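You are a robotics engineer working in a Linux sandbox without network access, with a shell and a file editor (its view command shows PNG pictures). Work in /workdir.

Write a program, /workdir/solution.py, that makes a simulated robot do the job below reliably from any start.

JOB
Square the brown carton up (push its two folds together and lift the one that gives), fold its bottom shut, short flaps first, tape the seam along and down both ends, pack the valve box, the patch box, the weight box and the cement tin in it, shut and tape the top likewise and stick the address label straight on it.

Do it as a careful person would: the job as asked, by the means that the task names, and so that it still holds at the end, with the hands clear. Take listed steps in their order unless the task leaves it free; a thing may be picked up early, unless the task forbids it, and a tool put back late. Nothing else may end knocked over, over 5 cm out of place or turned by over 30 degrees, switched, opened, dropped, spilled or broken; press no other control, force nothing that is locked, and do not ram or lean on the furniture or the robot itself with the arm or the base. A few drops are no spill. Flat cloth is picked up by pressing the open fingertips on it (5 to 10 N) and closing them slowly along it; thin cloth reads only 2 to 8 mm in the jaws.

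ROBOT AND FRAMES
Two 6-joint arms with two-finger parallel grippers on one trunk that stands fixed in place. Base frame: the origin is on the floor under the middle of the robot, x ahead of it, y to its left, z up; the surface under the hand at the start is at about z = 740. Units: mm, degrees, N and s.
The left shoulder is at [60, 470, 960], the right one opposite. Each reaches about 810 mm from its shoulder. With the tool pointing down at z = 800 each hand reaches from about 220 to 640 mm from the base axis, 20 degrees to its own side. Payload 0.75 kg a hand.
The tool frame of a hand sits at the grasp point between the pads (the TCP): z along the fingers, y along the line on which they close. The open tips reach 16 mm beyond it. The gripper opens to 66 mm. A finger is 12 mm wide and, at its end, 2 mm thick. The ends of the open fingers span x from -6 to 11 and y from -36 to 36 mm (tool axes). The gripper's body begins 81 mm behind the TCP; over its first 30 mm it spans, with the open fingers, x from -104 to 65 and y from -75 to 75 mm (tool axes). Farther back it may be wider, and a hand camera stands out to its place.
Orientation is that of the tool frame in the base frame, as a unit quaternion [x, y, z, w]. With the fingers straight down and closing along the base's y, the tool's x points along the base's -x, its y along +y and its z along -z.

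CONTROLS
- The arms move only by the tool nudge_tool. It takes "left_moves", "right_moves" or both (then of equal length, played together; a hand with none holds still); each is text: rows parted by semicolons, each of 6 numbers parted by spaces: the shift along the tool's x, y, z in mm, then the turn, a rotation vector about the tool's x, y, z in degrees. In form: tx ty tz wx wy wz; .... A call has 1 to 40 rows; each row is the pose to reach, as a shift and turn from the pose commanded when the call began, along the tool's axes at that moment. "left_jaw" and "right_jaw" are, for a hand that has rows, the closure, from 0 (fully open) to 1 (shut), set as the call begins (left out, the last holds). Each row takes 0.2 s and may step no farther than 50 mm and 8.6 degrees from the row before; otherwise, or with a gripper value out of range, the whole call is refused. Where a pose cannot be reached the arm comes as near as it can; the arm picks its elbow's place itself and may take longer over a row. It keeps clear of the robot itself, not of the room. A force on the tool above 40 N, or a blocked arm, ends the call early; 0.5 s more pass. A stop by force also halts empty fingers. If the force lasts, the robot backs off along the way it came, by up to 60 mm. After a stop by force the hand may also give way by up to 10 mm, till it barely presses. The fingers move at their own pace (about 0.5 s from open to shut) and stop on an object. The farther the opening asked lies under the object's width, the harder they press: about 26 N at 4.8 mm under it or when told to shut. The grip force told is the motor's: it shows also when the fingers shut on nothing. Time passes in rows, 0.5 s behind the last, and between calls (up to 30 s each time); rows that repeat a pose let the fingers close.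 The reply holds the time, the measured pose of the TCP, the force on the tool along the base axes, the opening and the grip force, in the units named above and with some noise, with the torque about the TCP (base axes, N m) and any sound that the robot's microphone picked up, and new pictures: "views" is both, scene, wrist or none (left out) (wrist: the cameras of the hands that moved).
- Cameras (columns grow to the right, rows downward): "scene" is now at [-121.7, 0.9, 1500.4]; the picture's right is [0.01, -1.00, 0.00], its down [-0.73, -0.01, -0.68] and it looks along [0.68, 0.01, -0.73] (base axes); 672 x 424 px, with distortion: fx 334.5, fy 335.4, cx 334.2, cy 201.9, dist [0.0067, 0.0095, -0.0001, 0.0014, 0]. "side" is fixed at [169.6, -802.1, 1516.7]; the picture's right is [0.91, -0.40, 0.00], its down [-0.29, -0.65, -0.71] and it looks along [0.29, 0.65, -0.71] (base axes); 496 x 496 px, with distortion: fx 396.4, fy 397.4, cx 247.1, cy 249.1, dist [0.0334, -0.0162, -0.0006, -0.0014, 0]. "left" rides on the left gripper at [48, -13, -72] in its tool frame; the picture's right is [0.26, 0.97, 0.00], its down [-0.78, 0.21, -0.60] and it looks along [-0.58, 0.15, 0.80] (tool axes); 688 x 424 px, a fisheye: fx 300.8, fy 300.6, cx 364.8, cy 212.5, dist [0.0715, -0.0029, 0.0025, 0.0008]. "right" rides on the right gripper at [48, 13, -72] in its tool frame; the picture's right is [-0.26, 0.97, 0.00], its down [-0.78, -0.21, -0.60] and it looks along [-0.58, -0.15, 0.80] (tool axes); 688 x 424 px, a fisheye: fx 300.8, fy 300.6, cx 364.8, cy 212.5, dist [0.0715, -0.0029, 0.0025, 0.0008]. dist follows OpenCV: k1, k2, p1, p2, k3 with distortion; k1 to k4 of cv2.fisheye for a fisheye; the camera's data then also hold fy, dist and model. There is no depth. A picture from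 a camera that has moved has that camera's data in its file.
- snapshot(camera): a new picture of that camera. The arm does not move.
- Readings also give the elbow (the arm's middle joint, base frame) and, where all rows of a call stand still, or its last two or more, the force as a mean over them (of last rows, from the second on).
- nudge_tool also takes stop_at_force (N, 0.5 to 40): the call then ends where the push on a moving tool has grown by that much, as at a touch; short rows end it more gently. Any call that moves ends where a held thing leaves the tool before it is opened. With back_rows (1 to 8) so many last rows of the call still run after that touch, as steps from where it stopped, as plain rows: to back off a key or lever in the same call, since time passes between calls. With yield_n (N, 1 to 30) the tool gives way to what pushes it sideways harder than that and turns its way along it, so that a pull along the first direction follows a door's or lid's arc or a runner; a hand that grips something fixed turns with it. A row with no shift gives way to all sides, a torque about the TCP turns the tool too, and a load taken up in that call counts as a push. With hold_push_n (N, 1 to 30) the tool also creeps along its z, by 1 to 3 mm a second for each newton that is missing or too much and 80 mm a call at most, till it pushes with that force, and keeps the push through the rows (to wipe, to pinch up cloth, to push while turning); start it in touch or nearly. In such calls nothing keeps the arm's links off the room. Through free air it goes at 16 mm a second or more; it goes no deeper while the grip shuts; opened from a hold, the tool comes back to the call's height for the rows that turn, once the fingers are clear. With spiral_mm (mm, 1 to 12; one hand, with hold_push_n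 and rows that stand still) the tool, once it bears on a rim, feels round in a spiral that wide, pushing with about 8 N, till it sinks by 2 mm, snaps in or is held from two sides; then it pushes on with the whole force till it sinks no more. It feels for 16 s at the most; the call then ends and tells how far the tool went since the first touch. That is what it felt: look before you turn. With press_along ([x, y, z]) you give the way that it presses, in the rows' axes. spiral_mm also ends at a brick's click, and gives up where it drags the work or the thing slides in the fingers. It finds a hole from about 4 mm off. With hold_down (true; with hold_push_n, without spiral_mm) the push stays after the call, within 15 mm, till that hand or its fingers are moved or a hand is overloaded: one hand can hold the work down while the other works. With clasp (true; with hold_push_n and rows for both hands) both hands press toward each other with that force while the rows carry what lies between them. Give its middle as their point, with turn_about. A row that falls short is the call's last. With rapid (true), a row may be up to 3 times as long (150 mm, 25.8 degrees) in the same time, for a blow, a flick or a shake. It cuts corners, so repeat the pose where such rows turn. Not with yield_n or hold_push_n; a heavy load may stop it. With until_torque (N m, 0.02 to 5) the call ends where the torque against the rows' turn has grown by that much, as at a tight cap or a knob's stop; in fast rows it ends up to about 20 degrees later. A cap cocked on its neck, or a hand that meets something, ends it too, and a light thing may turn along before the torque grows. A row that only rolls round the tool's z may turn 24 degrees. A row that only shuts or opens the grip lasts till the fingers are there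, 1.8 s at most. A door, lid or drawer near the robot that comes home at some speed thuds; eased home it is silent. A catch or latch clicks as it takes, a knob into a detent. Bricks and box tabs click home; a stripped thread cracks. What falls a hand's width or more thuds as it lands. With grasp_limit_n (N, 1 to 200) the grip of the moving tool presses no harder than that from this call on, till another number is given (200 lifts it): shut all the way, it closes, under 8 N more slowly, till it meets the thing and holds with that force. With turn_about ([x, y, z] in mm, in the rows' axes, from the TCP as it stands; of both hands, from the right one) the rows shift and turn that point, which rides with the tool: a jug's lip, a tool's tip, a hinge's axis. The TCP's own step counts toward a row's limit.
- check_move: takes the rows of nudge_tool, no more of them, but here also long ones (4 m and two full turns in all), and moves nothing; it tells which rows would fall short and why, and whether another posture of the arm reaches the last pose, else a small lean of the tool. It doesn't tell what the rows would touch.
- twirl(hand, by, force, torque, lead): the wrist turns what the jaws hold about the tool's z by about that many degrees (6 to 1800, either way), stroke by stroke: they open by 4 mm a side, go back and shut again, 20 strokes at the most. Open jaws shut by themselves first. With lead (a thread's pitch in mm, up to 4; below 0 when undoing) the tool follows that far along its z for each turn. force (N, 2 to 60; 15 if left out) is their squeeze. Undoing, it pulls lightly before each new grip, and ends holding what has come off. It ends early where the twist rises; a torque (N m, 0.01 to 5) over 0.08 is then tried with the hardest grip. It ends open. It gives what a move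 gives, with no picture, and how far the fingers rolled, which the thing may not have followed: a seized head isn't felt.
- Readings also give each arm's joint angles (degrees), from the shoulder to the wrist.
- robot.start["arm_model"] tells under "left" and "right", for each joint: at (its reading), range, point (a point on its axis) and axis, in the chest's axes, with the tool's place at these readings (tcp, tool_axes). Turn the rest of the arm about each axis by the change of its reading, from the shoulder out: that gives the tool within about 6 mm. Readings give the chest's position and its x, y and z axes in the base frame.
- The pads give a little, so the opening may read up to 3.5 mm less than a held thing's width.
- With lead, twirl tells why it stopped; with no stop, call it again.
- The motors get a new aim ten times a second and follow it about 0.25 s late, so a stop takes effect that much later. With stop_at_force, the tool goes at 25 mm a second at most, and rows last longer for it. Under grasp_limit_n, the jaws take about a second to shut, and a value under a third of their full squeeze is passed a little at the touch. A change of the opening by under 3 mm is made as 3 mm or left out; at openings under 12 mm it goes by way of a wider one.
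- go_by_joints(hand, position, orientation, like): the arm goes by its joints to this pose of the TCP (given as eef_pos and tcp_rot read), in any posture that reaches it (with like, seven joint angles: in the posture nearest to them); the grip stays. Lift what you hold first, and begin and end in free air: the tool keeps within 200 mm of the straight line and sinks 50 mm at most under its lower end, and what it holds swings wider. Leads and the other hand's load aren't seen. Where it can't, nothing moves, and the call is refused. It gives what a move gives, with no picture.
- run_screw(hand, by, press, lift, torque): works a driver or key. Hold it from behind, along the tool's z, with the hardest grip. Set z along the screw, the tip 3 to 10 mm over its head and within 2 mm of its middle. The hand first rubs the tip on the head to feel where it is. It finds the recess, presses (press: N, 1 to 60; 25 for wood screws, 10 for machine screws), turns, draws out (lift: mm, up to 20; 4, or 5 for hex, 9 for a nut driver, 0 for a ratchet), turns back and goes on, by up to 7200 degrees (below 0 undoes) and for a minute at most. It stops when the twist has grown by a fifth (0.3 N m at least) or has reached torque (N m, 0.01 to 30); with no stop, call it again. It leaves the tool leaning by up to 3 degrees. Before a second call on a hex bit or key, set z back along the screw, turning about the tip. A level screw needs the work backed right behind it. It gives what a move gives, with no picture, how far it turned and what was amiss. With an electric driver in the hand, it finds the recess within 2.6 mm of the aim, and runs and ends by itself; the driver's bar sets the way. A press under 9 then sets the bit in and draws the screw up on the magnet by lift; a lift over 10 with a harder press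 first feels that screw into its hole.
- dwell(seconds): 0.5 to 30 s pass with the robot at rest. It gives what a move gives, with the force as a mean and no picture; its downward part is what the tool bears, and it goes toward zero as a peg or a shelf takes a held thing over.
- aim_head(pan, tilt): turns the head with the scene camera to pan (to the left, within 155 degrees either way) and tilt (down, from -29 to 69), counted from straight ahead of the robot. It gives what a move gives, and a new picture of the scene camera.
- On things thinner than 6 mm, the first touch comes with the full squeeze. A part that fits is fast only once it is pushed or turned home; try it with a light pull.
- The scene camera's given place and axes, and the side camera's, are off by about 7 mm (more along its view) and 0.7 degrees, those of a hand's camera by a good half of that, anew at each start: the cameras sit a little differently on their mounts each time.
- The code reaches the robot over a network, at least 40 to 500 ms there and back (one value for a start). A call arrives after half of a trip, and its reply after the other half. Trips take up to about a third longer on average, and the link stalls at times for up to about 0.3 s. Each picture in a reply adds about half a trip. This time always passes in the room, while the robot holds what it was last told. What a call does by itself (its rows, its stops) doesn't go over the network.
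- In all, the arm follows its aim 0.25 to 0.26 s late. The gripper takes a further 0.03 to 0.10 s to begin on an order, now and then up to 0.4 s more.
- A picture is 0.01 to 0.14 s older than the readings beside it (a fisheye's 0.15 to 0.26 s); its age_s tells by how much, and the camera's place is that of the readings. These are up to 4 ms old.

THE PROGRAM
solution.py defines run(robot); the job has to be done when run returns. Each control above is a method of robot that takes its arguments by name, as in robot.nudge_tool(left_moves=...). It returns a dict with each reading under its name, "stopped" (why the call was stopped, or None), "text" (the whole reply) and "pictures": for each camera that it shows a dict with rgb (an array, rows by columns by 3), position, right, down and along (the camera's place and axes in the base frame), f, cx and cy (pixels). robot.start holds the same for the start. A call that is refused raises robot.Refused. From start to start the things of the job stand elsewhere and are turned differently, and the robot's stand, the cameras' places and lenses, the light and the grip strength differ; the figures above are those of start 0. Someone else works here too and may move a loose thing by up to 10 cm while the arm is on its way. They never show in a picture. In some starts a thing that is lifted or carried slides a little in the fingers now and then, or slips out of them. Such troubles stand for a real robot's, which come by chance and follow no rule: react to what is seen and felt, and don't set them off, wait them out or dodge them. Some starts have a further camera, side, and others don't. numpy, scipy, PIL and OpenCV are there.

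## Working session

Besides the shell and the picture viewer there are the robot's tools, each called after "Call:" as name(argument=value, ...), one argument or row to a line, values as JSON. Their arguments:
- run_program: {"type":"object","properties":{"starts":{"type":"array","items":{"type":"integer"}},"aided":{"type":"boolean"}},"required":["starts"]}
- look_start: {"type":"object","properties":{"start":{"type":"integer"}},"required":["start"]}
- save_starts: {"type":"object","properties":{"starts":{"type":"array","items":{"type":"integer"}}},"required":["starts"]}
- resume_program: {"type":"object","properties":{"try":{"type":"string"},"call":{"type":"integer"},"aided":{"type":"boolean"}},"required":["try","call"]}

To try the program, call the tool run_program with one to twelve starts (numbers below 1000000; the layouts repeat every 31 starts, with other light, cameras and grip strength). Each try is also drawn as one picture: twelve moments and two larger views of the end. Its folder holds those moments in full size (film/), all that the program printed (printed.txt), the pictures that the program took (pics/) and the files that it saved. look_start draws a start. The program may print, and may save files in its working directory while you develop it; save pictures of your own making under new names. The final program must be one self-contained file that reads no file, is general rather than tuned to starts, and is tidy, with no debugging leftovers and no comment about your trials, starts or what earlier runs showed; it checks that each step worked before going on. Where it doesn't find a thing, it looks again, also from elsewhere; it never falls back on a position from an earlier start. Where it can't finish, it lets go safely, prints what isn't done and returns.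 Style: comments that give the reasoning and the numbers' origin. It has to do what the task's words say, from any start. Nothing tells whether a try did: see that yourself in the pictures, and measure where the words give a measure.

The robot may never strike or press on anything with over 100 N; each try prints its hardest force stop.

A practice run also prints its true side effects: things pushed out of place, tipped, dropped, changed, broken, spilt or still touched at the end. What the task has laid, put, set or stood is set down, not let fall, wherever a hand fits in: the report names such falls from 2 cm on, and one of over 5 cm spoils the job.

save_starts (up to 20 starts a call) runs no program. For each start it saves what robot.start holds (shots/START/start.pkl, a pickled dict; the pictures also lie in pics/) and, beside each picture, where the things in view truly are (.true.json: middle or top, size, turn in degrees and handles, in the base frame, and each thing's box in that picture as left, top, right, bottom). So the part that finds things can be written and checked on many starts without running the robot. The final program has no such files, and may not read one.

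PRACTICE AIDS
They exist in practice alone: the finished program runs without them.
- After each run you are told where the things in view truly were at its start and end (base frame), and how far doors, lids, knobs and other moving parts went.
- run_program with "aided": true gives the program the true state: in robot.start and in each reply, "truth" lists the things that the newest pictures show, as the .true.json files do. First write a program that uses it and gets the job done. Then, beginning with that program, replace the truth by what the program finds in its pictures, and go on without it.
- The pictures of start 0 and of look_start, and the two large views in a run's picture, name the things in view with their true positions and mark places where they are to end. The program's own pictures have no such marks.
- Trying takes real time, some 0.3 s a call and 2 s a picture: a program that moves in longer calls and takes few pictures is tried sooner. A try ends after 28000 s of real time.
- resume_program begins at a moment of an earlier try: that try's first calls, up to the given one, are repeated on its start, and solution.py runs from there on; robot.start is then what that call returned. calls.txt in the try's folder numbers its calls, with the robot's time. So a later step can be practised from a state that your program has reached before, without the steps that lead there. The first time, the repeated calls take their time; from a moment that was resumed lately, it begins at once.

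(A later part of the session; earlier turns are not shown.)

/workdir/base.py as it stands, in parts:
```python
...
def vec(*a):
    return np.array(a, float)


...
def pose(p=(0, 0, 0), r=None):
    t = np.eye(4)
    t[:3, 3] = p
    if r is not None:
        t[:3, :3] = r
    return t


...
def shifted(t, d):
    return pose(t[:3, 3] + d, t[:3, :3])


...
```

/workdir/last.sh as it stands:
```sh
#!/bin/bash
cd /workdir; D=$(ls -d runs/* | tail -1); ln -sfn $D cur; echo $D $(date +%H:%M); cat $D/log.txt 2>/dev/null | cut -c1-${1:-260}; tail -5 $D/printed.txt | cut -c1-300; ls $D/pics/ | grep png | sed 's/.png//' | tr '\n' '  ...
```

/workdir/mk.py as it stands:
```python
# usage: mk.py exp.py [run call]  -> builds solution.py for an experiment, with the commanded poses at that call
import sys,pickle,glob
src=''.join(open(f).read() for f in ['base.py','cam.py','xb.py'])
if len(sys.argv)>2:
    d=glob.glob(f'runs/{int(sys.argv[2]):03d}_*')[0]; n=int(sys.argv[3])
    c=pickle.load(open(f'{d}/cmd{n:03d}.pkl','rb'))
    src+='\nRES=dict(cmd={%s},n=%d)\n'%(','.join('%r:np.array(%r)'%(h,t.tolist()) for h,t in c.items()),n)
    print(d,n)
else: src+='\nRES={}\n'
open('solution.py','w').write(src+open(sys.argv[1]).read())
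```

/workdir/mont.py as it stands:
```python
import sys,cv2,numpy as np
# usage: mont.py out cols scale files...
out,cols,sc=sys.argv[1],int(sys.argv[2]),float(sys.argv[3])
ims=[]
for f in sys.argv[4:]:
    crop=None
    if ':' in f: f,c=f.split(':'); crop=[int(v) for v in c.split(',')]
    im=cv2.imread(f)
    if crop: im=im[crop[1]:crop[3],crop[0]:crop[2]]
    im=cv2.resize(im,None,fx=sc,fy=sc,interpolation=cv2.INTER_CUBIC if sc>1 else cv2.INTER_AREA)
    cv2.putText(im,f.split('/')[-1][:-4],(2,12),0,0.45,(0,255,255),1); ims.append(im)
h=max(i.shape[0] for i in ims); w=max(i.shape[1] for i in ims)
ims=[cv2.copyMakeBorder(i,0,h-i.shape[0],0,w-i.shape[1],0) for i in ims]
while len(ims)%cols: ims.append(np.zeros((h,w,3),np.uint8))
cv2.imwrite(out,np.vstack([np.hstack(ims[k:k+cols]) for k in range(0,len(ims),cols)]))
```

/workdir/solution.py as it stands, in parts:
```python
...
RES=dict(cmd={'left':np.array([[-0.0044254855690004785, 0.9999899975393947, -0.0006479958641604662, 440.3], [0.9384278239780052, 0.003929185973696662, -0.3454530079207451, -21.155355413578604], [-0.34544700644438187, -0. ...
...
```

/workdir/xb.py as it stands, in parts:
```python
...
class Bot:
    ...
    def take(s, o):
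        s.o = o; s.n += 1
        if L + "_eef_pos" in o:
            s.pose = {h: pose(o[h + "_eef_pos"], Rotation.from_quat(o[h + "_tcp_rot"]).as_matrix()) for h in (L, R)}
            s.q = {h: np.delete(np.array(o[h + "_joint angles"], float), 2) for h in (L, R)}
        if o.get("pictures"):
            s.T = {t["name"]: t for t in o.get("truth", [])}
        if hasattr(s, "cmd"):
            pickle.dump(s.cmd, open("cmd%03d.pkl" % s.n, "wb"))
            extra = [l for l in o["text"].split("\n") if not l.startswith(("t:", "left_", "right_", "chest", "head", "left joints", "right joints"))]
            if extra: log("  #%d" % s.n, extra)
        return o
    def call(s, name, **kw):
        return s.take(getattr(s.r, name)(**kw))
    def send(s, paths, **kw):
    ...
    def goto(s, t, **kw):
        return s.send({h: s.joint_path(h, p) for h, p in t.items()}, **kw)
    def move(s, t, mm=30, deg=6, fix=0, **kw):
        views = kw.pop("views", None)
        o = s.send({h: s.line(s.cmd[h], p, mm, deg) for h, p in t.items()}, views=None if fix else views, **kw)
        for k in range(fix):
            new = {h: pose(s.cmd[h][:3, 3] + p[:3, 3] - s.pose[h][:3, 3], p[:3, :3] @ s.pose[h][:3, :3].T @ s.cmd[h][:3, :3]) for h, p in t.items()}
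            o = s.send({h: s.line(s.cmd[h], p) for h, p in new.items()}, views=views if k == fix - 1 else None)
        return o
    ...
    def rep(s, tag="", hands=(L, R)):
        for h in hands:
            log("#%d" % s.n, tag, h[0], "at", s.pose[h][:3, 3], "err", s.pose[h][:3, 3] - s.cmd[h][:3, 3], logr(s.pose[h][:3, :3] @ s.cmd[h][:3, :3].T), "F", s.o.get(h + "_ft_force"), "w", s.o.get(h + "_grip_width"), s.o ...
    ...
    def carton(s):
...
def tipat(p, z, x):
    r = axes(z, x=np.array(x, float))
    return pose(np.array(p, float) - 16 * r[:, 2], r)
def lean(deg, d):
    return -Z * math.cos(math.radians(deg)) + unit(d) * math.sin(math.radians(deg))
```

View /workdir/v/a.png

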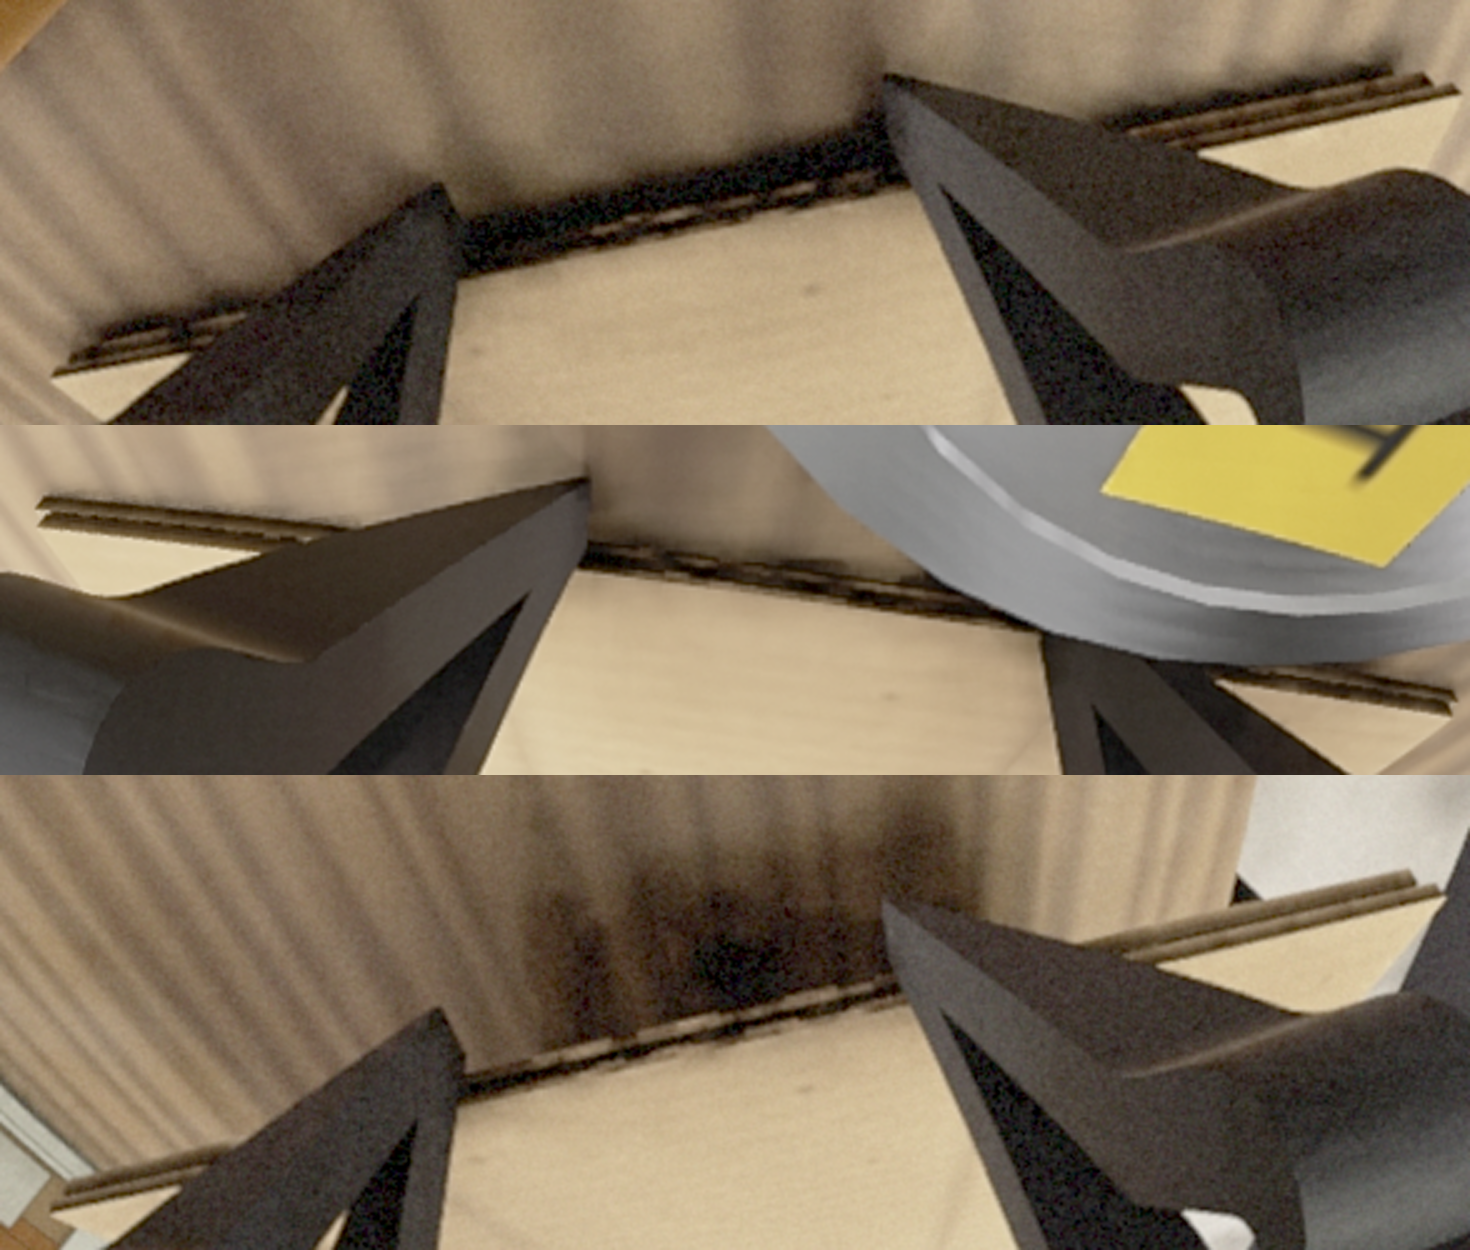

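```bash
cd /workdir; cat > exp2.py <<'E'
def run(robot):
    b = Bot(robot)
    b.call("aim_head", pan=-5, tilt=55)
    yl, yr = 107, -303
    tl = tipat((393, yl + 28, 746), lean(22, -Y), Y)
    tr = tipat((391, yr - 18, 746), lean(25, Y), -Y)
    b.goto({L: shifted(tl, 120 * Z), R: shifted(tr, 120 * Z)})
    b.move({L: shifted(tl, 20 * Z), R: shifted(tr, 20 * Z)}, fix=1); b.rep()
    for k in range(8):
        b.move({L: shifted(b.cmd[L], -4 * Z), R: shifted(b.cmd[R], -4 * Z)}); b.rep("down")
    zt = b.pose[R][2, 3]
    b.move({L: shifted(b.cmd[L], 4 * Z)})
    y0 = tr[1, 3]
    for h in (0, 3, 5, 7):
        t = pose((tr[0, 3], y0, zt + h), tr[:3, :3])
        b.move({R: t}, mm=8, fix=2); b.rep("h%d" % h, [R])
        for k in range(14):
            dz = np.clip(zt + h - b.pose[R][2, 3], -2, 2)
            b.move({R: shifted(b.cmd[R], 6 * Y + dz * Z)}, mm=3)
            if b.o["right_ft_force"][1] < -24 or b.o["stopped"]: break
        b.call("snapshot", camera="right"); b.rep("pushed"); b.carton()
        y0 = b.pose[R][1, 3] - 10
        c = b.cmd[R].copy()
        b.move({R: shifted(c, 45 * Z + 3 * Y)}, mm=5, views="scene"); b.rep("lifted", [R]); b.carton()
        if b.T.get("brown carton left wall", {}).get("now", 2) > 4: break
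        b.move({R: c}, mm=8)
E
python3 mk.py exp2.py
```

```text
(no output)
```

Call:
run_program(
  starts=[8],
  aided=true,
)

```text
start 8: the program ran to its end; ended at 49 s after 40 calls; force stops 0; side effects: depot carton right is still touched; depot carton back is still touched; depot carton left is still touched; depot cement is still touched; picture: runs/008_start8/film.png
truly, at the start (base frame, mm): brown carton middle [393.0, -13.0, 742.0], turned -90.0 degrees; valve box middle [305.0, 192.0, 761.0], turned -29.0 degrees; brown carton inside top [349.0, -13.0, 828.0], turned -90.0 degrees; patch box middle [346.0, 364.0, 756.0], turned -57.0 degrees; weight box middle [446.0, 322.0, 757.0], turned -13.0 degrees; cement tin middle [467.0, 173.0, 766.0], turned -117.0 degrees; address label middle [568.0, 277.0, 815.0], turned -107.0 degrees; brown carton left wall middle [394.0, 22.0, 749.0], turned to 2.0 degrees (shut 90.0, open 0.0); brown carton left bottom flap middle [304.0, 23.0, 749.0], turned to 0.0 degrees (shut 90.0, open 0.0); brown carton front bottom flap middle [300.0, -12.0, 742.0], turned to 0.0 degrees (shut 90.0, open 0.0); brown carton left top flap middle [484.0, 21.0, 749.0], turned to 0.0 degrees (shut 90.0, open 0.0); brown carton front top flap middle [487.0, -14.0, 742.0], turned to 0.0 degrees (shut 90.0, open 0.0); brown carton back wall middle [392.0, -183.0, 752.0], turned to 178.0 degrees (shut 90.0, open 0.0); brown carton back bottom flap middle [298.0, -182.0, 752.0], turned to 0.0 degrees (shut 90.0, open 0.0); spare tape roll middle [470.0, 450.0, 764.0], turned -90.0 degrees; brown carton back top flap middle [486.0, -184.0, 752.0], turned to 0.0 degrees (shut 90.0, open 0.0)
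truly, at the end (base frame, mm): brown carton middle [406.0, 13.0, 742.0], turned -91.0 degrees; valve box middle [305.0, 192.0, 761.0], turned -29.0 degrees; brown carton inside top [361.0, 14.0, 828.0], turned -91.0 degrees; patch box middle [346.0, 364.0, 756.0], turned -57.0 degrees; weight box middle [446.0, 322.0, 757.0], turned -13.0 degrees; cement tin middle [479.0, 174.0, 766.0], turned -119.0 degrees; address label middle [568.0, 277.0, 815.0], turned -107.0 degrees; brown carton left wall middle [407.0, 52.0, 767.0], turned to 15.0 degrees (shut 90.0, open 0.0); brown carton right wall middle [404.0, -190.0, 764.0], turned to 14.9 degrees (shut 90.0, open 0.0); brown carton left bottom flap middle [317.0, 53.0, 767.0], turned to 0.0 degrees (shut 90.0, open 0.0); brown carton back wall middle [404.0, -151.0, 789.0], turned to 165.1 degrees (shut 90.0, open 0.0); brown carton right bottom flap middle [314.0, -188.0, 764.0], turned to -0.0 degrees (shut 90.0, open 0.0); brown carton right top flap middle [494.0, -190.0, 764.0], turned to -0.0 degrees (shut 90.0, open 0.0); brown carton left top flap middle [496.0, 51.0, 767.0], turned to 0.0 degrees (shut 90.0, open 0.0); brown carton front bottom flap middle [312.0, 14.0, 742.0], turned to 0.0 degrees (shut 90.0, open 0.0); brown carton back bottom flap middle [310.0, -150.0, 789.0], turned to 0.0 degrees (shut 90.0, open 0.0)
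truly, parts that move: brown carton left wall turns from 90 (shut) to 0 (open) degrees: 2 at the start, 2 to 15 on the way, 15 at the end; brown carton left bottom flap turns from 90 (shut) to 0 (open) degrees: 0 at the start, 0 to 0 on the way, 0 at the end; brown carton front bottom flap turns from 90 (shut) to 0 (open) degrees: 0 at the start, 0 to 0 on the way, 0 at the end; brown carton left top flap turns from 90 (shut) to 0 (open) degrees: 0 at the start, 0 to 0 on the way, 0 at the end; brown carton front top flap turns from 90 (shut) to 0 (open) degrees: 0 at the start, 0 to 0 on the way, 0 at the end; brown carton back wall turns from 90 (shut) to 0 (open) degrees: 178 at the start, 165.1 to 178 on the way, 165.1 at the end; brown carton back bottom flap turns from 90 (shut) to 0 (open) degrees: 0 at the start, 0 to 0 on the way, 0 at the end; brown carton back top flap turns from 90 (shut) to 0 (open) degrees: 0 at the start, 0 to 0 on the way, 0 at the end
```

```bash
/workdir/last.sh 200
```

```text
runs/008_start8 17:56
#4  l at [393.7 140.8 779.6] err [ 5.2 -0.3  5.8] [ 0.2 -0.9 -0.2] F [0.6, -0.2, 5.7] w 66.0 0.1
#4  r at [ 390.7 -326.4  780.5] err [2.8 5.7 6.9] [ 1.4 -0.6  0.1] F [2.8, 0.1, 4.9] w 66.0 0.0
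#5 down l at [393.5 139.8 776. ] err [ 5.  -1.3  6.2] [-0.2 -0.9 -0.2] F [2.9, -3.1, 5.7] w 66.0 0.0
#5 down r at [ 390.3 -327.2  775.4] err [2.4 4.9 5.8] [ 1.2 -0.5  0.1] F [3.3, -1.0, 5.3] w 66.0 0.1
#6 down l at [392.5 140.2 771.6] err [ 4.  -0.9  5.8] [-0.1 -0.8 -0.3] F [1.8, -2.0, 4.6] w 66.0 0.1
#6 down r at [ 389.6 -327.2  770.6] err [1.7 4.9 5. ] [ 1.1 -0.2 -0.1] F [-1.3, -2.4, 6.2] w 66.0 0.1
#7 down l at [392.2 140.3 765.7] err [ 3.7 -0.8  3.9] [-0.  -0.7 -0.3] F [0.3, -2.4, 5.0] w 66.0 0.0
#7 down r at [ 389.7 -327.3  767.7] err [1.8 4.8 6.1] [ 1.1 -0.4 -0. ] F [1.9, -1.5, 5.4] w 66.0 0.0
#8 down l at [392.1 140.5 762.6] err [ 3.6 -0.6  4.8] [-0.1 -0.8 -0.3] F [1.5, -1.1, 5.2] w 66.0 0.1
#8 down r at [ 389.3 -327.3  763.4] err [1.4 4.8 5.8] [ 1.2 -0.3 -0.1] F [1.2, -1.7, 4.5] w 66.0 0.1
#9 down l at [392.8 140.2 760.1] err [ 4.3 -0.9  6.3] [-0.2 -0.8  0.1] F [0.0, -0.1, 7.3] w 65.7 0.0
#9 down r at [ 388.1 -327.4  758.1] err [0.2 4.7 4.5] [ 1.1 -0.1  0.1] F [-1.3, -0.8, 5.3] w 66.0 0.1
#10 down l at [393.6 140.1 760. ] err [ 5.1 -1.  10.2] [-0.3 -1.   0. ] F [-2.9, 2.8, 12.9] w 65.3 0.2
#10 down r at [ 388.2 -327.5  755. ] err [0.3 4.6 5.4] [ 1.1 -0.1  0.1] F [-4.9, -1.5, 7.8] w 65.7 0.1
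#11 down l at [394.  140.3 759.6] err [ 5.5 -0.8 13.8] [-0.5 -1.   0. ] F [-8.2, 7.7, 19.1] w 64.4 0.0
#11 down r at [ 389.  -327.5  754.5] err [1.1 4.6 8.9] [ 1.3 -0.5  0.1] F [-8.9, -4.6, 17.1] w 64.4 0.1
#12 down l at [394.7 140.1 759.6] err [ 6.2 -1.  17.8] [-0.8 -0.9  0.4] F [-10.6, 11.9, 26.6] w 63.7 0.2
#12 down r at [ 389.8 -327.7  753.9] err [ 1.9  4.4 12.3] [ 1.5 -0.7  0.1] F [-13.3, -9.9, 28.3] w 63.0 0.0
#16 h0 r at [ 390.8 -327.8  754.6] err [-4.   5.8  2.2] [1.5 0.1 0.2] F [-8.0, -1.0, 3.5] w 66.0 0.0
  #26 ['taken']
#26 pushed l at [394.5 140.6 759.6] err [ 6.  -0.5 13.8] [-0.5 -1.3 -0.6] F None w None None
#26 pushed r at [ 400.4 -291.5  754.4] err [  5.6 -11.9   7.1] [ 0.7 -1.3  0.1] F None w None None
    #26 carton C[399, 8, 742] y-93 t0 Ktf=0 Kw=178[391, -161, 752] fbf=0 lbf=0 ltf=0 lw=2[401, 43, 749] rbf=0 rtf=0 rw=2[390, -197, 746]
#27 lifted r at [ 395.  -288.5  781.4] err [  0.2 -11.9 -10.9] [-0.3  0.2  0.8] F [2.9, -15.2, -9.5] w 65.7 0.1
    #27 carton C[397, 9, 751] y-93 t4 Ktf=0 Kw=178[387, -159, 774] fbf=0 lbf=0 ltf=0 lw=2[399, 44, 755] rbf=0 rtf=0 rw=2[385, -195, 770]
#31 h3 r at [ 388.6 -304.6  754.9] err [-3.8  5.4 -6.2] [1.1 1.2 0.3] F [8.1, 1.5, -7.7] w 66.0 0.1
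  #39 ['taken']
#39 pushed l at [398.2 143.2 759.6] err [ 9.7  2.1 13.8] [-0.5 -1.6 -0.5] F None w None None
#39 pushed r at [ 396.2 -287.   758.9] err [  3.8 -19.   -1.7] [-0.5 -1.3  1.5] F None w None None
    #39 carton C[407, 13, 742] y-90 t0 Kbf=0 Kw=178[407, -157, 752] fbf=0 lbf=0 ltf=0 lw=2[407, 48, 749] rbf=0 rtf=0 rw=2[408, -192, 745]
#40 lifted r at [ 392.9 -281.2  794.8] err [  0.5 -16.2 -10.8] [-0.8  0.1  0.9] F [-1.9, -20.3, -6.6] w 65.7 0.1
    #40 carton C[406, 13, 742] y-91 t0 Kbf=0 Kw=165[404, -151, 789] fbf=0 lbf=0 ltf=0 lw=14[406, 52, 767] rbf=0 rtf=0 rw=14[404, -190, 764]
000_left 000_right 000_scene 000_side 001_scene 030_right 032_scene 046_right 047_scene 
```

```bash
cd /workdir; cat >> xb.py <<'E'
def state(b):
    b.call("snapshot", camera="scene")
E
sed -i 's/^        s.o = o; s.n += 1$/        s.o = {**getattr(s, "o", {}), **o}; s.n += 1/; s/if extra: log/if extra and extra != ["taken"]: log/' xb.py
cat > exp3.py <<'E'
def run(robot):
    b = Bot(robot, **RES)
    B = vec(400, -107, 743)
    def C(a, r=170): return B + r * vec(0, -math.cos(math.radians(a)), math.sin(math.radians(a)))
    def tip(a, r=172, ln=25): return tipat(C(a, r), lean(ln, Y), -Y)
    b.move({R: shifted(b.cmd[R], vec(0, 0, 18))}, mm=5)
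    for a in (25, 30, 35): b.move({R: shifted(tip(a), vec(0, 3, 5))}, mm=6)
    state(b); b.rep("35"); b.carton()
    b.move({R: shifted(b.cmd[R], vec(0, -40, 0))}, mm=6); state(b); b.rep("free", [R]); b.carton()
    b.call("dwell", seconds=10); state(b); b.carton()
    # left hand leans far over, so that the wall can rise
    b.move({L: shifted(b.cmd[L], vec(0, 0, 120))})
    b.call("snapshot", camera="side")
E
python3 mk.py exp3.py 8 40
```

```text
runs/008_start8 40
```

Call:
resume_program(
  try="008_start8",
  call=40,
  aided=true,
)

```text
start 8: the program ran to its end; ended at 69 s after 11 calls; force stops 0; side effects: none; picture: runs/009_start8/film.png
truly, at the start (base frame, mm): brown carton middle [393.0, -13.0, 742.0], turned -90.0 degrees; valve box middle [305.0, 192.0, 761.0], turned -29.0 degrees; brown carton inside top [349.0, -13.0, 828.0], turned -90.0 degrees; patch box middle [346.0, 364.0, 756.0], turned -57.0 degrees; weight box middle [446.0, 322.0, 757.0], turned -13.0 degrees; cement tin middle [467.0, 173.0, 766.0], turned -117.0 degrees; address label middle [568.0, 277.0, 815.0], turned -107.0 degrees; brown carton left wall middle [394.0, 22.0, 749.0], turned to 2.0 degrees (shut 90.0, open 0.0); brown carton left bottom flap middle [304.0, 23.0, 749.0], turned to 0.0 degrees (shut 90.0, open 0.0); brown carton front bottom flap middle [300.0, -12.0, 742.0], turned to 0.0 degrees (shut 90.0, open 0.0); brown carton left top flap middle [484.0, 21.0, 749.0], turned to 0.0 degrees (shut 90.0, open 0.0); brown carton front top flap middle [487.0, -14.0, 742.0], turned to 0.0 degrees (shut 90.0, open 0.0); brown carton back wall middle [392.0, -183.0, 752.0], turned to 178.0 degrees (shut 90.0, open 0.0); brown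 carton back bottom flap middle [298.0, -182.0, 752.0], turned to 0.0 degrees (shut 90.0, open 0.0); spare tape roll middle [470.0, 450.0, 764.0], turned -90.0 degrees; brown carton back top flap middle [486.0, -184.0, 752.0], turned to 0.0 degrees (shut 90.0, open 0.0)
truly, at the end (base frame, mm): brown carton middle [409.0, 12.0, 742.0], turned -90.0 degrees; valve box middle [305.0, 192.0, 761.0], turned -29.0 degrees; brown carton inside top [364.0, 12.0, 829.0], turned -90.0 degrees; patch box middle [346.0, 364.0, 756.0], turned -57.0 degrees; weight box middle [446.0, 322.0, 757.0], turned -13.0 degrees; cement tin middle [479.0, 174.0, 766.0], turned -119.0 degrees; address label middle [568.0, 277.0, 815.0], turned -107.0 degrees; brown carton left wall middle [409.0, 47.0, 749.0], turned to 2.3 degrees (shut 90.0, open 0.0); brown carton right wall middle [409.0, -193.0, 745.0], turned to 2.3 degrees (shut 90.0, open 0.0); brown carton left bottom flap middle [319.0, 47.0, 749.0], turned to -0.0 degrees (shut 90.0, open 0.0); brown carton back wall middle [409.0, -158.0, 752.0], turned to 177.7 degrees (shut 90.0, open 0.0); brown carton right bottom flap middle [320.0, -193.0, 745.0], turned to -0.1 degrees (shut 90.0, open 0.0); brown carton right top flap middle [499.0, -193.0, 745.0], turned to -0.1 degrees (shut 90.0, open 0.0); brown carton left top flap middle [499.0, 47.0, 749.0], turned to -0.0 degrees (shut 90.0, open 0.0); brown carton front bottom flap middle [315.0, 12.0, 742.0], turned to 0.0 degrees (shut 90.0, open 0.0); brown carton back bottom flap middle [316.0, -158.0, 752.0], turned to 0.0 degrees (shut 90.0, open 0.0)
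truly, parts that move: brown carton left wall turns from 90 (shut) to 0 (open) degrees: 2 at the start, 2 to 36.7 on the way, 2.3 at the end; brown carton left bottom flap turns from 90 (shut) to 0 (open) degrees: 0 at the start, 0 to 0 on the way, -0 at the end; brown carton front bottom flap turns from 90 (shut) to 0 (open) degrees: 0 at the start, 0 to 0 on the way, 0 at the end; brown carton left top flap turns from 90 (shut) to 0 (open) degrees: 0 at the start, 0 to 0 on the way, -0 at the end; brown carton front top flap turns from 90 (shut) to 0 (open) degrees: 0 at the start, 0 to 0 on the way, -0 at the end; brown carton back wall turns from 90 (shut) to 0 (open) degrees: 178 at the start, 143.4 to 178 on the way, 177.7 at the end; brown carton back bottom flap turns from 90 (shut) to 0 (open) degrees: 0 at the start, 0 to 0 on the way, 0 at the end; brown carton back top flap turns from 90 (shut) to 0 (open) degrees: 0 at the start, 0 to 0 on the way, 0 at the end
```

```bash
/workdir/last.sh 200
```

```text
runs/009_start8 18:00
#45 35 l at [399.1 144.8 759.8] err [10.6  3.7 14. ] [-0.5 -1.5 -0.2] F [-2.8, 12.3, 20.1] w 66.0 0.2
#45 35 r at [ 396.7 -255.2  851.3] err [-3.3 -3.5 -9.9] [-0.2  1.3  0.1] F [-0.4, -4.8, -7.9] w 66.0 0.1
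    #45 carton C[408, 13, 742] y-90 t0 Kbf=0 Ktf=0 Kw=143[408, -123, 848] fbf=0 ftf=0 lbf=0 ltf=0 lw=36[408, 66, 796] rbf=0
#47 free r at [ 399.  -288.6  854.7] err [-1.   3.1 -6.5] [0.4 0.9 0. ] F [11.5, 4.6, -6.4] w 66.0 0.1
    #47 carton C[409, 12, 742] y-90 t0 Kbf=0 Ktf=0 Kw=177[409, -158, 752] fbf=0 ftf=0 lbf=0 ltf=0 lw=2[409, 47, 749]
    #49 carton C[409, 12, 742] y-90 t0 Kbf=0 Ktf=0 Kw=177[409, -158, 752] fbf=0 ftf=0 lbf=0 ltf=0 lw=2[409, 47, 749]
049_scene 055_scene 057_scene 060_scene 062_side 
```

```bash
cd /workdir; cat > exp3.py <<'E'
def run(robot):
    b = Bot(robot, **RES)
    b.move({L: shifted(b.cmd[L], vec(0, 10, 20))}, mm=5)
    b.move({L: shifted(b.cmd[L], vec(0, 150, 150))}); state(b); b.carton()
    B = vec(405, -107, 743)
    def C(a, r=170): return B + r * vec(0, -math.cos(math.radians(a)), math.sin(math.radians(a)))
    def tip(a, r=160): return tipat(C(a, r), lean(min(25 + (a - 35) * 1.0, 70), Y), -Y)
    a0 = 35
    for a1 in (60, 90, 110, 130):
        for a in range(a0, a1 + 1, 5): b.move({R: shifted(tip(a, max(150, 175 - (a - 35))), vec(0, 0, 8))}, mm=10)
        state(b); b.rep("at %d" % a1, [R]); b.carton()
        a0 = a1
        if a1 >= 90:
            b.send({R: [shifted(tip(a, 150), vec(0, 0, 8)) for a in range(a1, 58, -3)]}); b.call("dwell", seconds=3); state(b); b.carton(); a0 = 60
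    b.call("snapshot", camera="side")
E
python3 mk.py exp3.py 9 45
```

```text
runs/009_start8 45
```

Call:
resume_program(
  try="009_start8",
  call=45,
  aided=true,
)

```text
start 8: the program ran to its end; ended at 123 s after 56 calls; force stops 0; side effects: none; picture: runs/010_start8/film.png
truly, at the start (base frame, mm): brown carton middle [393.0, -13.0, 742.0], turned -90.0 degrees; valve box middle [305.0, 192.0, 761.0], turned -29.0 degrees; brown carton inside top [349.0, -13.0, 828.0], turned -90.0 degrees; patch box middle [346.0, 364.0, 756.0], turned -57.0 degrees; weight box middle [446.0, 322.0, 757.0], turned -13.0 degrees; cement tin middle [467.0, 173.0, 766.0], turned -117.0 degrees; address label middle [568.0, 277.0, 815.0], turned -107.0 degrees; brown carton left wall middle [394.0, 22.0, 749.0], turned to 2.0 degrees (shut 90.0, open 0.0); brown carton left bottom flap middle [304.0, 23.0, 749.0], turned to 0.0 degrees (shut 90.0, open 0.0); brown carton front bottom flap middle [300.0, -12.0, 742.0], turned to 0.0 degrees (shut 90.0, open 0.0); brown carton left top flap middle [484.0, 21.0, 749.0], turned to 0.0 degrees (shut 90.0, open 0.0); brown carton front top flap middle [487.0, -14.0, 742.0], turned to 0.0 degrees (shut 90.0, open 0.0); brown carton back wall middle [392.0, -183.0, 752.0], turned to 178.0 degrees (shut 90.0, open 0.0); brown carton back bottom flap middle [298.0, -182.0, 752.0], turned to 0.0 degrees (shut 90.0, open 0.0); spare tape roll middle [470.0, 450.0, 764.0], turned -90.0 degrees; brown carton back top flap middle [486.0, -184.0, 752.0], turned to 0.0 degrees (shut 90.0, open 0.0)
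truly, at the end (base frame, mm): brown carton middle [400.0, 33.0, 742.0], turned -92.0 degrees; valve box middle [299.0, 198.0, 761.0], turned -27.0 degrees; brown carton inside top [355.0, 35.0, 828.0], turned -92.0 degrees; patch box middle [346.0, 364.0, 756.0], turned -57.0 degrees; weight box middle [446.0, 322.0, 757.0], turned -13.0 degrees; cement tin middle [479.0, 174.0, 766.0], turned -119.0 degrees; address label middle [568.0, 277.0, 815.0], turned -107.0 degrees; brown carton back wall middle [393.0, -136.0, 756.0], turned to 176.7 degrees (shut 90.0, open 0.0); brown carton back top flap middle [487.0, -140.0, 755.0], turned to 0.0 degrees (shut 90.0, open 0.0); brown carton right bottom flap middle [302.0, -168.0, 747.0], turned to -0.1 degrees (shut 90.0, open 0.0); brown carton back bottom flap middle [300.0, -133.0, 755.0], turned to 0.0 degrees (shut 90.0, open 0.0); spare tape roll middle [470.0, 450.0, 764.0], turned -90.0 degrees; label feeder middle [593.0, 269.0, 777.0], turned -107.0 degrees; red tape gun middle [493.0, -432.0, 769.0], turned 31.0 degrees; brown carton front top flap middle [493.0, 30.0, 742.0], turned to 0.0 degrees (shut 90.0, open 0.0); brown carton left wall middle [401.0, 68.0, 751.0], turned to 3.3 degrees (shut 90.0, open 0.0)
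truly, parts that move: brown carton left wall turns from 90 (shut) to 0 (open) degrees: 2 at the start, 2 to 36.7 on the way, 3.3 at the end; brown carton left bottom flap turns from 90 (shut) to 0 (open) degrees: 0 at the start, 0 to 0 on the way, 0 at the end; brown carton front bottom flap turns from 90 (shut) to 0 (open) degrees: 0 at the start, 0 to 0 on the way, 0 at the end; brown carton left top flap turns from 90 (shut) to 0 (open) degrees: 0 at the start, 0 to 0 on the way, -0 at the end; brown carton front top flap turns from 90 (shut) to 0 (open) degrees: 0 at the start, 0 to 0 on the way, 0 at the end; brown carton back wall turns from 90 (shut) to 0 (open) degrees: 178 at the start, 143.4 to 178 on the way, 176.7 at the end; brown carton back bottom flap turns from 90 (shut) to 0 (open) degrees: 0 at the start, 0 to 0 on the way, 0 at the end; brown carton back top flap turns from 90 (shut) to 0 (open) degrees: 0 at the start, 0 to 0 on the way, 0 at the end
```

```bash
/workdir/last.sh 200
```

```text
runs/010_start8 18:02
    #48 carton C[400, 33, 742] y-92 t0 Kbf=0 Ktf=0 Kw=176[393, -136, 756] rbf=0 rtf=0 rw=3[392, -172, 747]
#55 at 60 r at [ 408.  -193.8  897.6] err [3.  0.5 6.4] [ 0.7 -0.9 -0.2] F [1.1, 0.6, 4.7] w 66.0 0.1
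    #55 carton C[400, 33, 742] y-92 t0 Kbf=0 Ktf=0 Kw=176[393, -136, 756] rbf=0 rtf=0 rw=3[392, -172, 747]
#63 at 90 r at [ 401.8 -123.7  912.4] err [-3.2 -1.7  5.9] [ 0.8 -0.2  0.2] F [-8.8, -5.4, 3.0] w 66.0 0.1
    #63 carton C[400, 33, 742] y-92 t0 Kbf=0 Ktf=0 Kw=176[393, -136, 756] ftf=0 rbf=0 rtf=0 rw=3[392, -172, 747]
    #66 carton C[400, 33, 742] y-92 t0 Kbf=0 Ktf=0 Kw=176[393, -136, 756] rbf=0 rtf=0 rw=3[392, -172, 747]
#78 at 110 r at [403.6 -72.1 902.3] err [-1.4 -1.4  4.9] [ 0.5 -0.1  0.2] F [-9.1, -7.0, 4.2] w 66.0 0.1
    #78 carton C[400, 33, 742] y-92 t0 Kbf=0 Ktf=0 Kw=176[393, -136, 756] ftf=0 lw=3[401, 68, 751] rbf=0 rtf=0 rw=3[392, -172, 747]
    #81 carton C[400, 33, 742] y-92 t0 Kbf=0 Ktf=0 Kw=176[393, -136, 756] rbf=0 rtf=0 rw=3[392, -172, 747]
#97 at 130 r at [404.  -25.9 877.4] err [-1.  -0.3  6. ] [ 0.5 -0.1  0.2] F [-8.6, -7.6, 5.4] w 66.0 0.0
    #97 carton C[400, 33, 742] y-92 t0 Kbf=0 Ktf=0 Kw=176[393, -136, 756] fbf=0 ftf=0 lbf=0 ltf=0 lw=3[401, 68, 751] rw=3[392, -172, 747]
    #100 carton C[400, 33, 742] y-92 t0 Kbf=0 Ktf=0 Kw=176[393, -136, 756] rbf=0 rtf=0 rw=3[392, -172, 747]
057_scene 060_scene 068_scene 077_scene 081_scene 095_scene 099_scene 117_scene 121_scene 122_side 
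```

```bash
cd /workdir; cat > exp3.py <<'E'
def run(robot):
    b = Bot(robot, **RES)
    b.move({L: tipat((395, 131, 750), lean(50, -Y), Y)}, mm=4, deg=2); state(b); b.rep(); b.carton()
    B = vec(405, -110, 743)
    def C(a, r=170): return B + r * vec(0, -math.cos(math.radians(a)), math.sin(math.radians(a)))
    def tip(a): return shifted(tipat(C(a, max(150, 175 - (a - 35))), lean(min(25 + (a - 35) * 1.0, 70), Y), -Y), 5 * Z)
    a0 = 37
    for a1 in (60, 90, 105, 120):
        b.send({R: [tip(a) for a in range(a0, a1 + 1, 2)]})
        state(b); b.rep("at %d" % a1, [R]); b.carton()
        a0 = a1
        if a1 >= 90:
            b.send({R: [tip(a) for a in range(a1, 58, -3)]}); b.call("dwell", seconds=3); state(b); b.carton(); a0 = 60
    b.call("snapshot", camera="side")
E
python3 mk.py exp3.py 9 45
```

```text
runs/009_start8 45
```

Call:
resume_program(
  try="009_start8",
  call=45,
  aided=true,
)

```text
start 8: the program crashed; ended at 91 s after 17 calls; force stops 1, the hardest at 40 N; side effects: depot carton right is still touched; depot carton left is still touched; picture: runs/011_start8/film.png
truly, at the start (base frame, mm): brown carton middle [393.0, -13.0, 742.0], turned -90.0 degrees; valve box middle [305.0, 192.0, 761.0], turned -29.0 degrees; brown carton inside top [349.0, -13.0, 828.0], turned -90.0 degrees; patch box middle [346.0, 364.0, 756.0], turned -57.0 degrees; weight box middle [446.0, 322.0, 757.0], turned -13.0 degrees; cement tin middle [467.0, 173.0, 766.0], turned -117.0 degrees; address label middle [568.0, 277.0, 815.0], turned -107.0 degrees; brown carton left wall middle [394.0, 22.0, 749.0], turned to 2.0 degrees (shut 90.0, open 0.0); brown carton left bottom flap middle [304.0, 23.0, 749.0], turned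 to 0.0 degrees (shut 90.0, open 0.0); brown carton front bottom flap middle [300.0, -12.0, 742.0], turned to 0.0 degrees (shut 90.0, open 0.0); brown carton left top flap middle [484.0, 21.0, 749.0], turned to 0.0 degrees (shut 90.0, open 0.0); brown carton front top flap middle [487.0, -14.0, 742.0], turned to 0.0 degrees (shut 90.0, open 0.0); brown carton back wall middle [392.0, -183.0, 752.0], turned to 178.0 degrees (shut 90.0, open 0.0); brown carton back bottom flap middle [298.0, -182.0, 752.0], turned to 0.0 degrees (shut 90.0, open 0.0); spare tape roll middle [470.0, 450.0, 764.0], turned -90.0 degrees; brown carton back top flap middle [486.0, -184.0, 752.0], turned to 0.0 degrees (shut 90.0, open 0.0)
truly, at the end (base frame, mm): brown carton middle [437.0, 15.0, 759.0], turned -87.0 degrees; valve box middle [307.0, 191.0, 761.0], turned -27.0 degrees; brown carton inside top [392.0, 25.0, 845.0], turned -87.0 degrees; patch box middle [346.0, 364.0, 756.0], turned -57.0 degrees; weight box middle [446.0, 322.0, 757.0], turned -13.0 degrees; cement tin middle [497.0, 181.0, 766.0], turned -125.0 degrees; address label middle [568.0, 277.0, 815.0], turned -107.0 degrees; brown carton right wall middle [442.0, -88.0, 862.0], turned to 93.1 degrees (shut 90.0, open 0.0); brown carton left wall middle [430.0, 153.0, 827.0], turned to 93.1 degrees (shut 90.0, open 0.0); brown carton left bottom flap middle [340.0, 148.0, 827.0], turned to 0.0 degrees (shut 90.0, open 0.0); brown carton right bottom flap middle [353.0, -93.0, 862.0], turned to -0.0 degrees (shut 90.0, open 0.0); brown carton right top flap middle [532.0, -84.0, 862.0], turned to -0.0 degrees (shut 90.0, open 0.0); brown carton left top flap middle [520.0, 157.0, 827.0], turned to 0.0 degrees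 (shut 90.0, open 0.0); brown carton back wall middle [435.0, 49.0, 929.0], turned to 87.0 degrees (shut 90.0, open 0.0); brown carton front bottom flap middle [343.0, 10.0, 759.0], turned to 0.0 degrees (shut 90.0, open 0.0); brown carton back bottom flap middle [342.0, 44.0, 929.0], turned to 0.0 degrees (shut 90.0, open 0.0)
truly, parts that move: brown carton left wall turns from 90 (shut) to 0 (open) degrees: 2 at the start, 2 to 93.1 on the way, 93.1 at the end; brown carton left bottom flap turns from 90 (shut) to 0 (open) degrees: 0 at the start, 0 to 0 on the way, 0 at the end; brown carton front bottom flap turns from 90 (shut) to 0 (open) degrees: 0 at the start, 0 to 0 on the way, 0 at the end; brown carton left top flap turns from 90 (shut) to 0 (open) degrees: 0 at the start, 0 to 0 on the way, 0 at the end; brown carton front top flap turns from 90 (shut) to 0 (open) degrees: 0 at the start, 0 to 0 on the way, 0 at the end; brown carton back wall turns from 90 (shut) to 0 (open) degrees: 178 at the start, 87 to 178 on the way, 87 at the end; brown carton back bottom flap turns from 90 (shut) to 0 (open) degrees: 0 at the start, 0 to 0 on the way, 0 at the end; brown carton back top flap turns from 90 (shut) to 0 (open) degrees: 0 at the start, 0 to 0 on the way, 0 at the end
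Traceback (most recent call last):
  File "solution.py", line 316, in run
    b.send({R: [tip(a) for a in range(a1, 58, -3)]}); b.call("dwell", seconds=3); state(b); b.carton(); a0 = 60
    ~~~~~~^^^^^^^^^^^^^^^^^^^^^^^^^^^^^^^^^^^^^^^^^^
  File "solution.py", line 245, in send
    o = s.take(s.r.nudge_tool(**args, **kw))
               ~~~~~~~~~~~~~~^^^^^^^^^^^^^^
Refused: row 1 steps farther than a row can; nothing moved
```

```bash
/workdir/last.sh 200; cd /workdir; python3 mont.py v/a.png 4 0.7 cur/pics/*scene.png cur/pics/*side.png
```

```text
runs/011_start8 18:04
#47  l at [401.9 139.8 769.7] err [ 6.9 -3.5  9.4] [-0.4 -0.7  0.7] F [2.6, -2.9, 9.1] w 66.0 0.0
#47  r at [ 397.1 -253.3  853.3] err [-2.9 -1.6 -7.9] [-0.1  1.3 -0.1] F [1.0, -1.9, -7.0] w 66.0 0.1
    #47 carton C[408, 19, 747] y-91 t3 Kw=148[405, -122, 846] fbf=0 ftf=0 lbf=0 ltf=0 lw=31[409, 70, 793] rbf=0 rtf=0 rw=31[404, -172, 800]
#49 at 60 r at [ 410.2 -204.8  894.2] err [ 5.2 -5.   6.3] [ 0.1 -1.3 -0.2] F [2.7, -6.3, 5.0] w 66.0 0.1
    #49 carton C[415, 19, 746] y-89 t2 Kw=123[417, -70, 894] fbf=0 ftf=0 lbf=0 ltf=0 lw=56[414, 96, 817] rbf=0 rtf=0 rw=56[419, -147, 823]
#51 at 90 r at [ 404.5 -126.5  909.9] err [-0.5 -1.5  6.4] [ 0.9 -0.2  0. ] F [-8.9, -7.8, 3.8] w 66.0 0.1
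    #51 carton C[418, 6, 742] y-88 t0 Kbf=0 Kw=89[418, 8, 915] fbf=0 lbf=0 ltf=0 lw=90[413, 129, 829] rbf=0 rtf=0 rw=90[423, -115, 829]
    #54 carton C[413, 13, 742] y-90 t0 Ktf=0 Kw=116[413, -62, 898] fbf=0 lbf=0 ltf=0 lw=63[414, 97, 821] rbf=0 rtf=0 rw=63[412, -146, 819]
#56 at 105 r at [ 414.2 -103.2  905.4] err [  9.2 -14.5   6.4] [ 0.4 -0.7 -1. ] F [-11.5, -28.4, 8.3] w 66.0 0.0
    #56 carton C[426, 9, 766] y-87 t12 Kw=91[424, 40, 937] fbf=0 ftf=0 lbf=0 ltf=0 lw=88[418, 143, 827] rbf=0 rtf=0 rw=88[432, -95, 876]
    #59 carton C[415, 13, 742] y-92 t0 Ktf=0 Kw=116[412, -64, 897] fbf=0 lbf=0 ltf=0 lw=63[418, 96, 820] rbf=0 rtf=0 rw=63[410, -147, 819]
  #60 ['stops so far: 1, the hardest at 40 N', 'stopped in row 28 (right hand): the force on the tool passed its limit at 40 N (the readings are from after the stop); the commanded pose is now the mea
STOP stopped in row 28 (right hand): the force on the tool passed its limit at 40 N (the readings are from after the stop); the commanded pose is now the measured one
#61 at 120 r at [422.9 -95.  897.6] err [0. 0. 0.] [0. 0. 0.] F [4.6, 3.4, -1.8] w 66.0 0.0
    #61 carton C[437, 15, 759] y-87 t8 Kbf=0 Kw=87[435, 49, 929] fbf=0 lbf=0 ltf=0 lw=93[430, 153, 827] rbf=0 rtf=0 rw=93[442, -88, 862]
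           ~~~~~~~~~~~~^^
Refused: row 1 steps farther than a row can; nothing moved
058_scene 060_scene 062_scene 064_scene 068_scene 071_scene 075_scene 078_scene [ WARN:0@0.086] global loadsave.cpp:275 findDecoder imread_('cur/pics/*side.png'): can't open/read file: check file path/integrity
Traceback (most recent call last):
  File "/workdir/mont.py", line 10, in <module>
    im=cv2.resize(im,None,fx=sc,fy=sc,interpolation=cv2.INTER_CUBIC if sc>1 else cv2.INTER_AREA)
cv2.error: OpenCV(4.12.0) /io/opencv/modules/imgproc/src/resize.cpp:4208: error: (-215:Assertion failed) !ssize.empty() in function 'resize'
```

View /workdir/v/a.png

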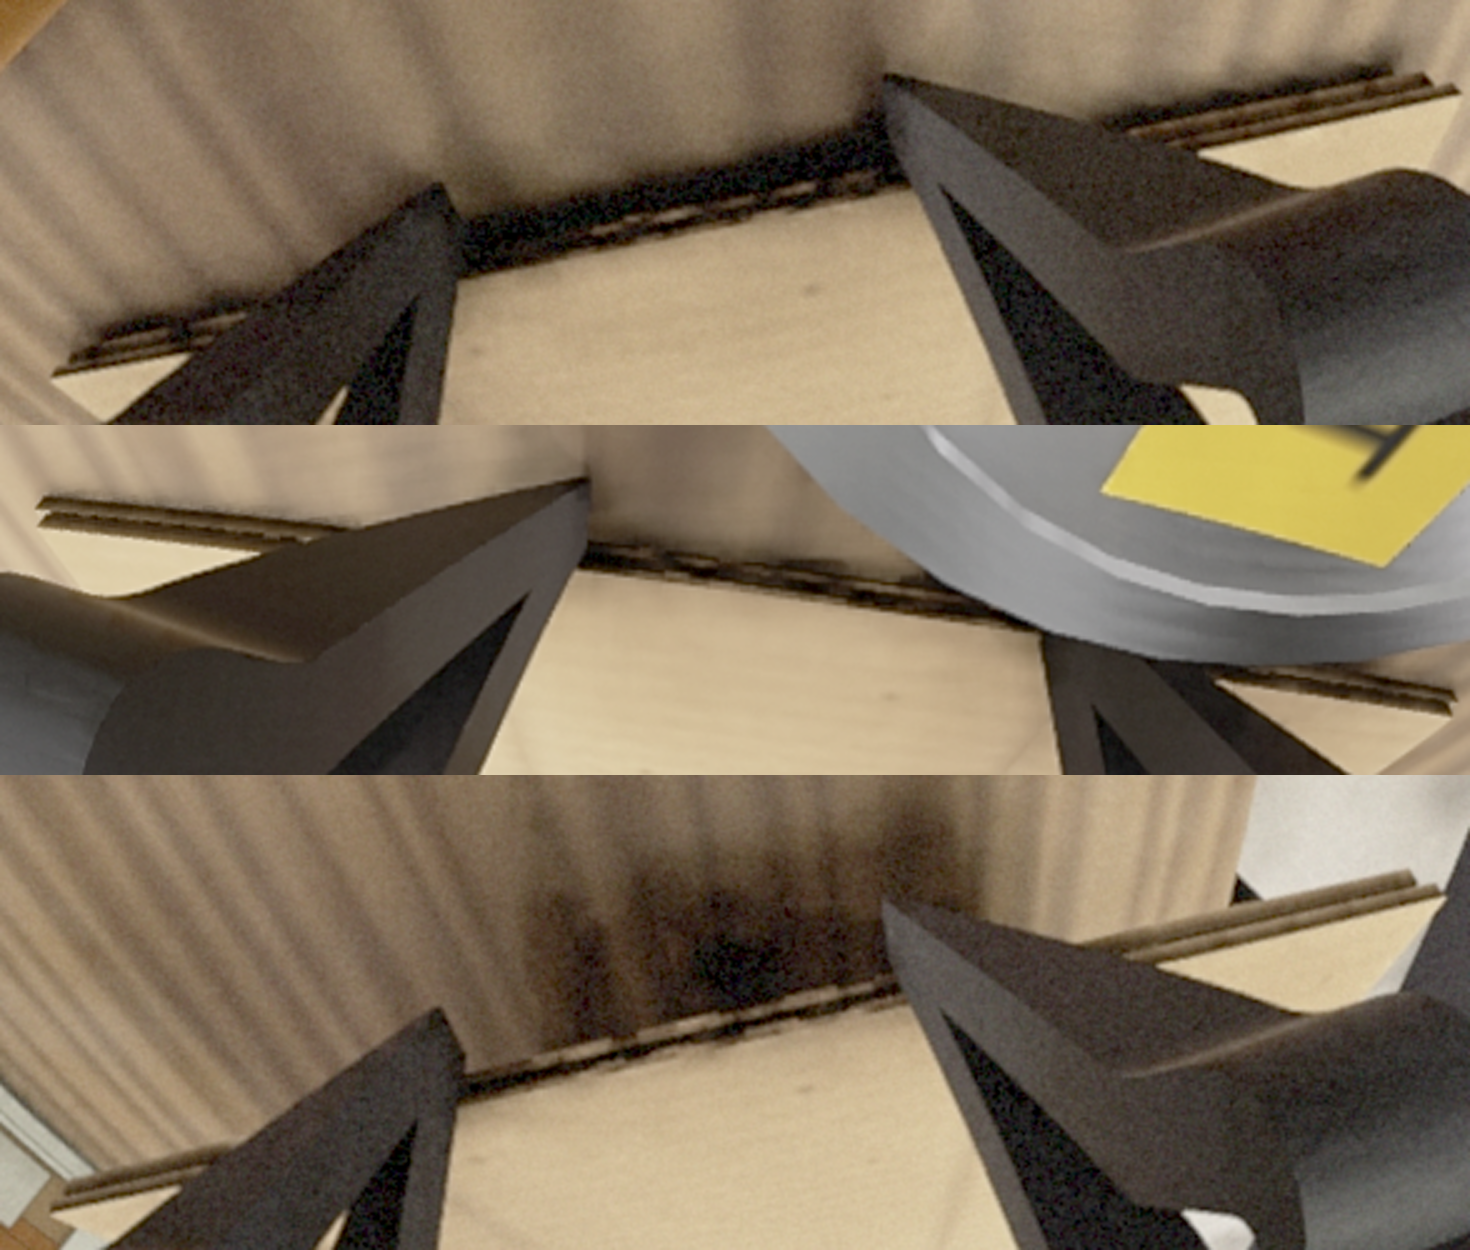

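```bash
cd /workdir; cat > exp3.py <<'E'
def run(robot):
    b = Bot(robot, **RES)
    b.call("snapshot", camera="side")
    c = b.cmd[R].copy()
    for k in range(1, 6):
        b.move({R: shifted(c, vec(0, -30 * k, -2 * k * k))}, mm=5); state(b); b.rep("back", [R]); b.carton()
    b.call("dwell", seconds=10); state(b); b.carton()
E
python3 mk.py exp3.py 11 51
```

```text
runs/011_start8 51
```

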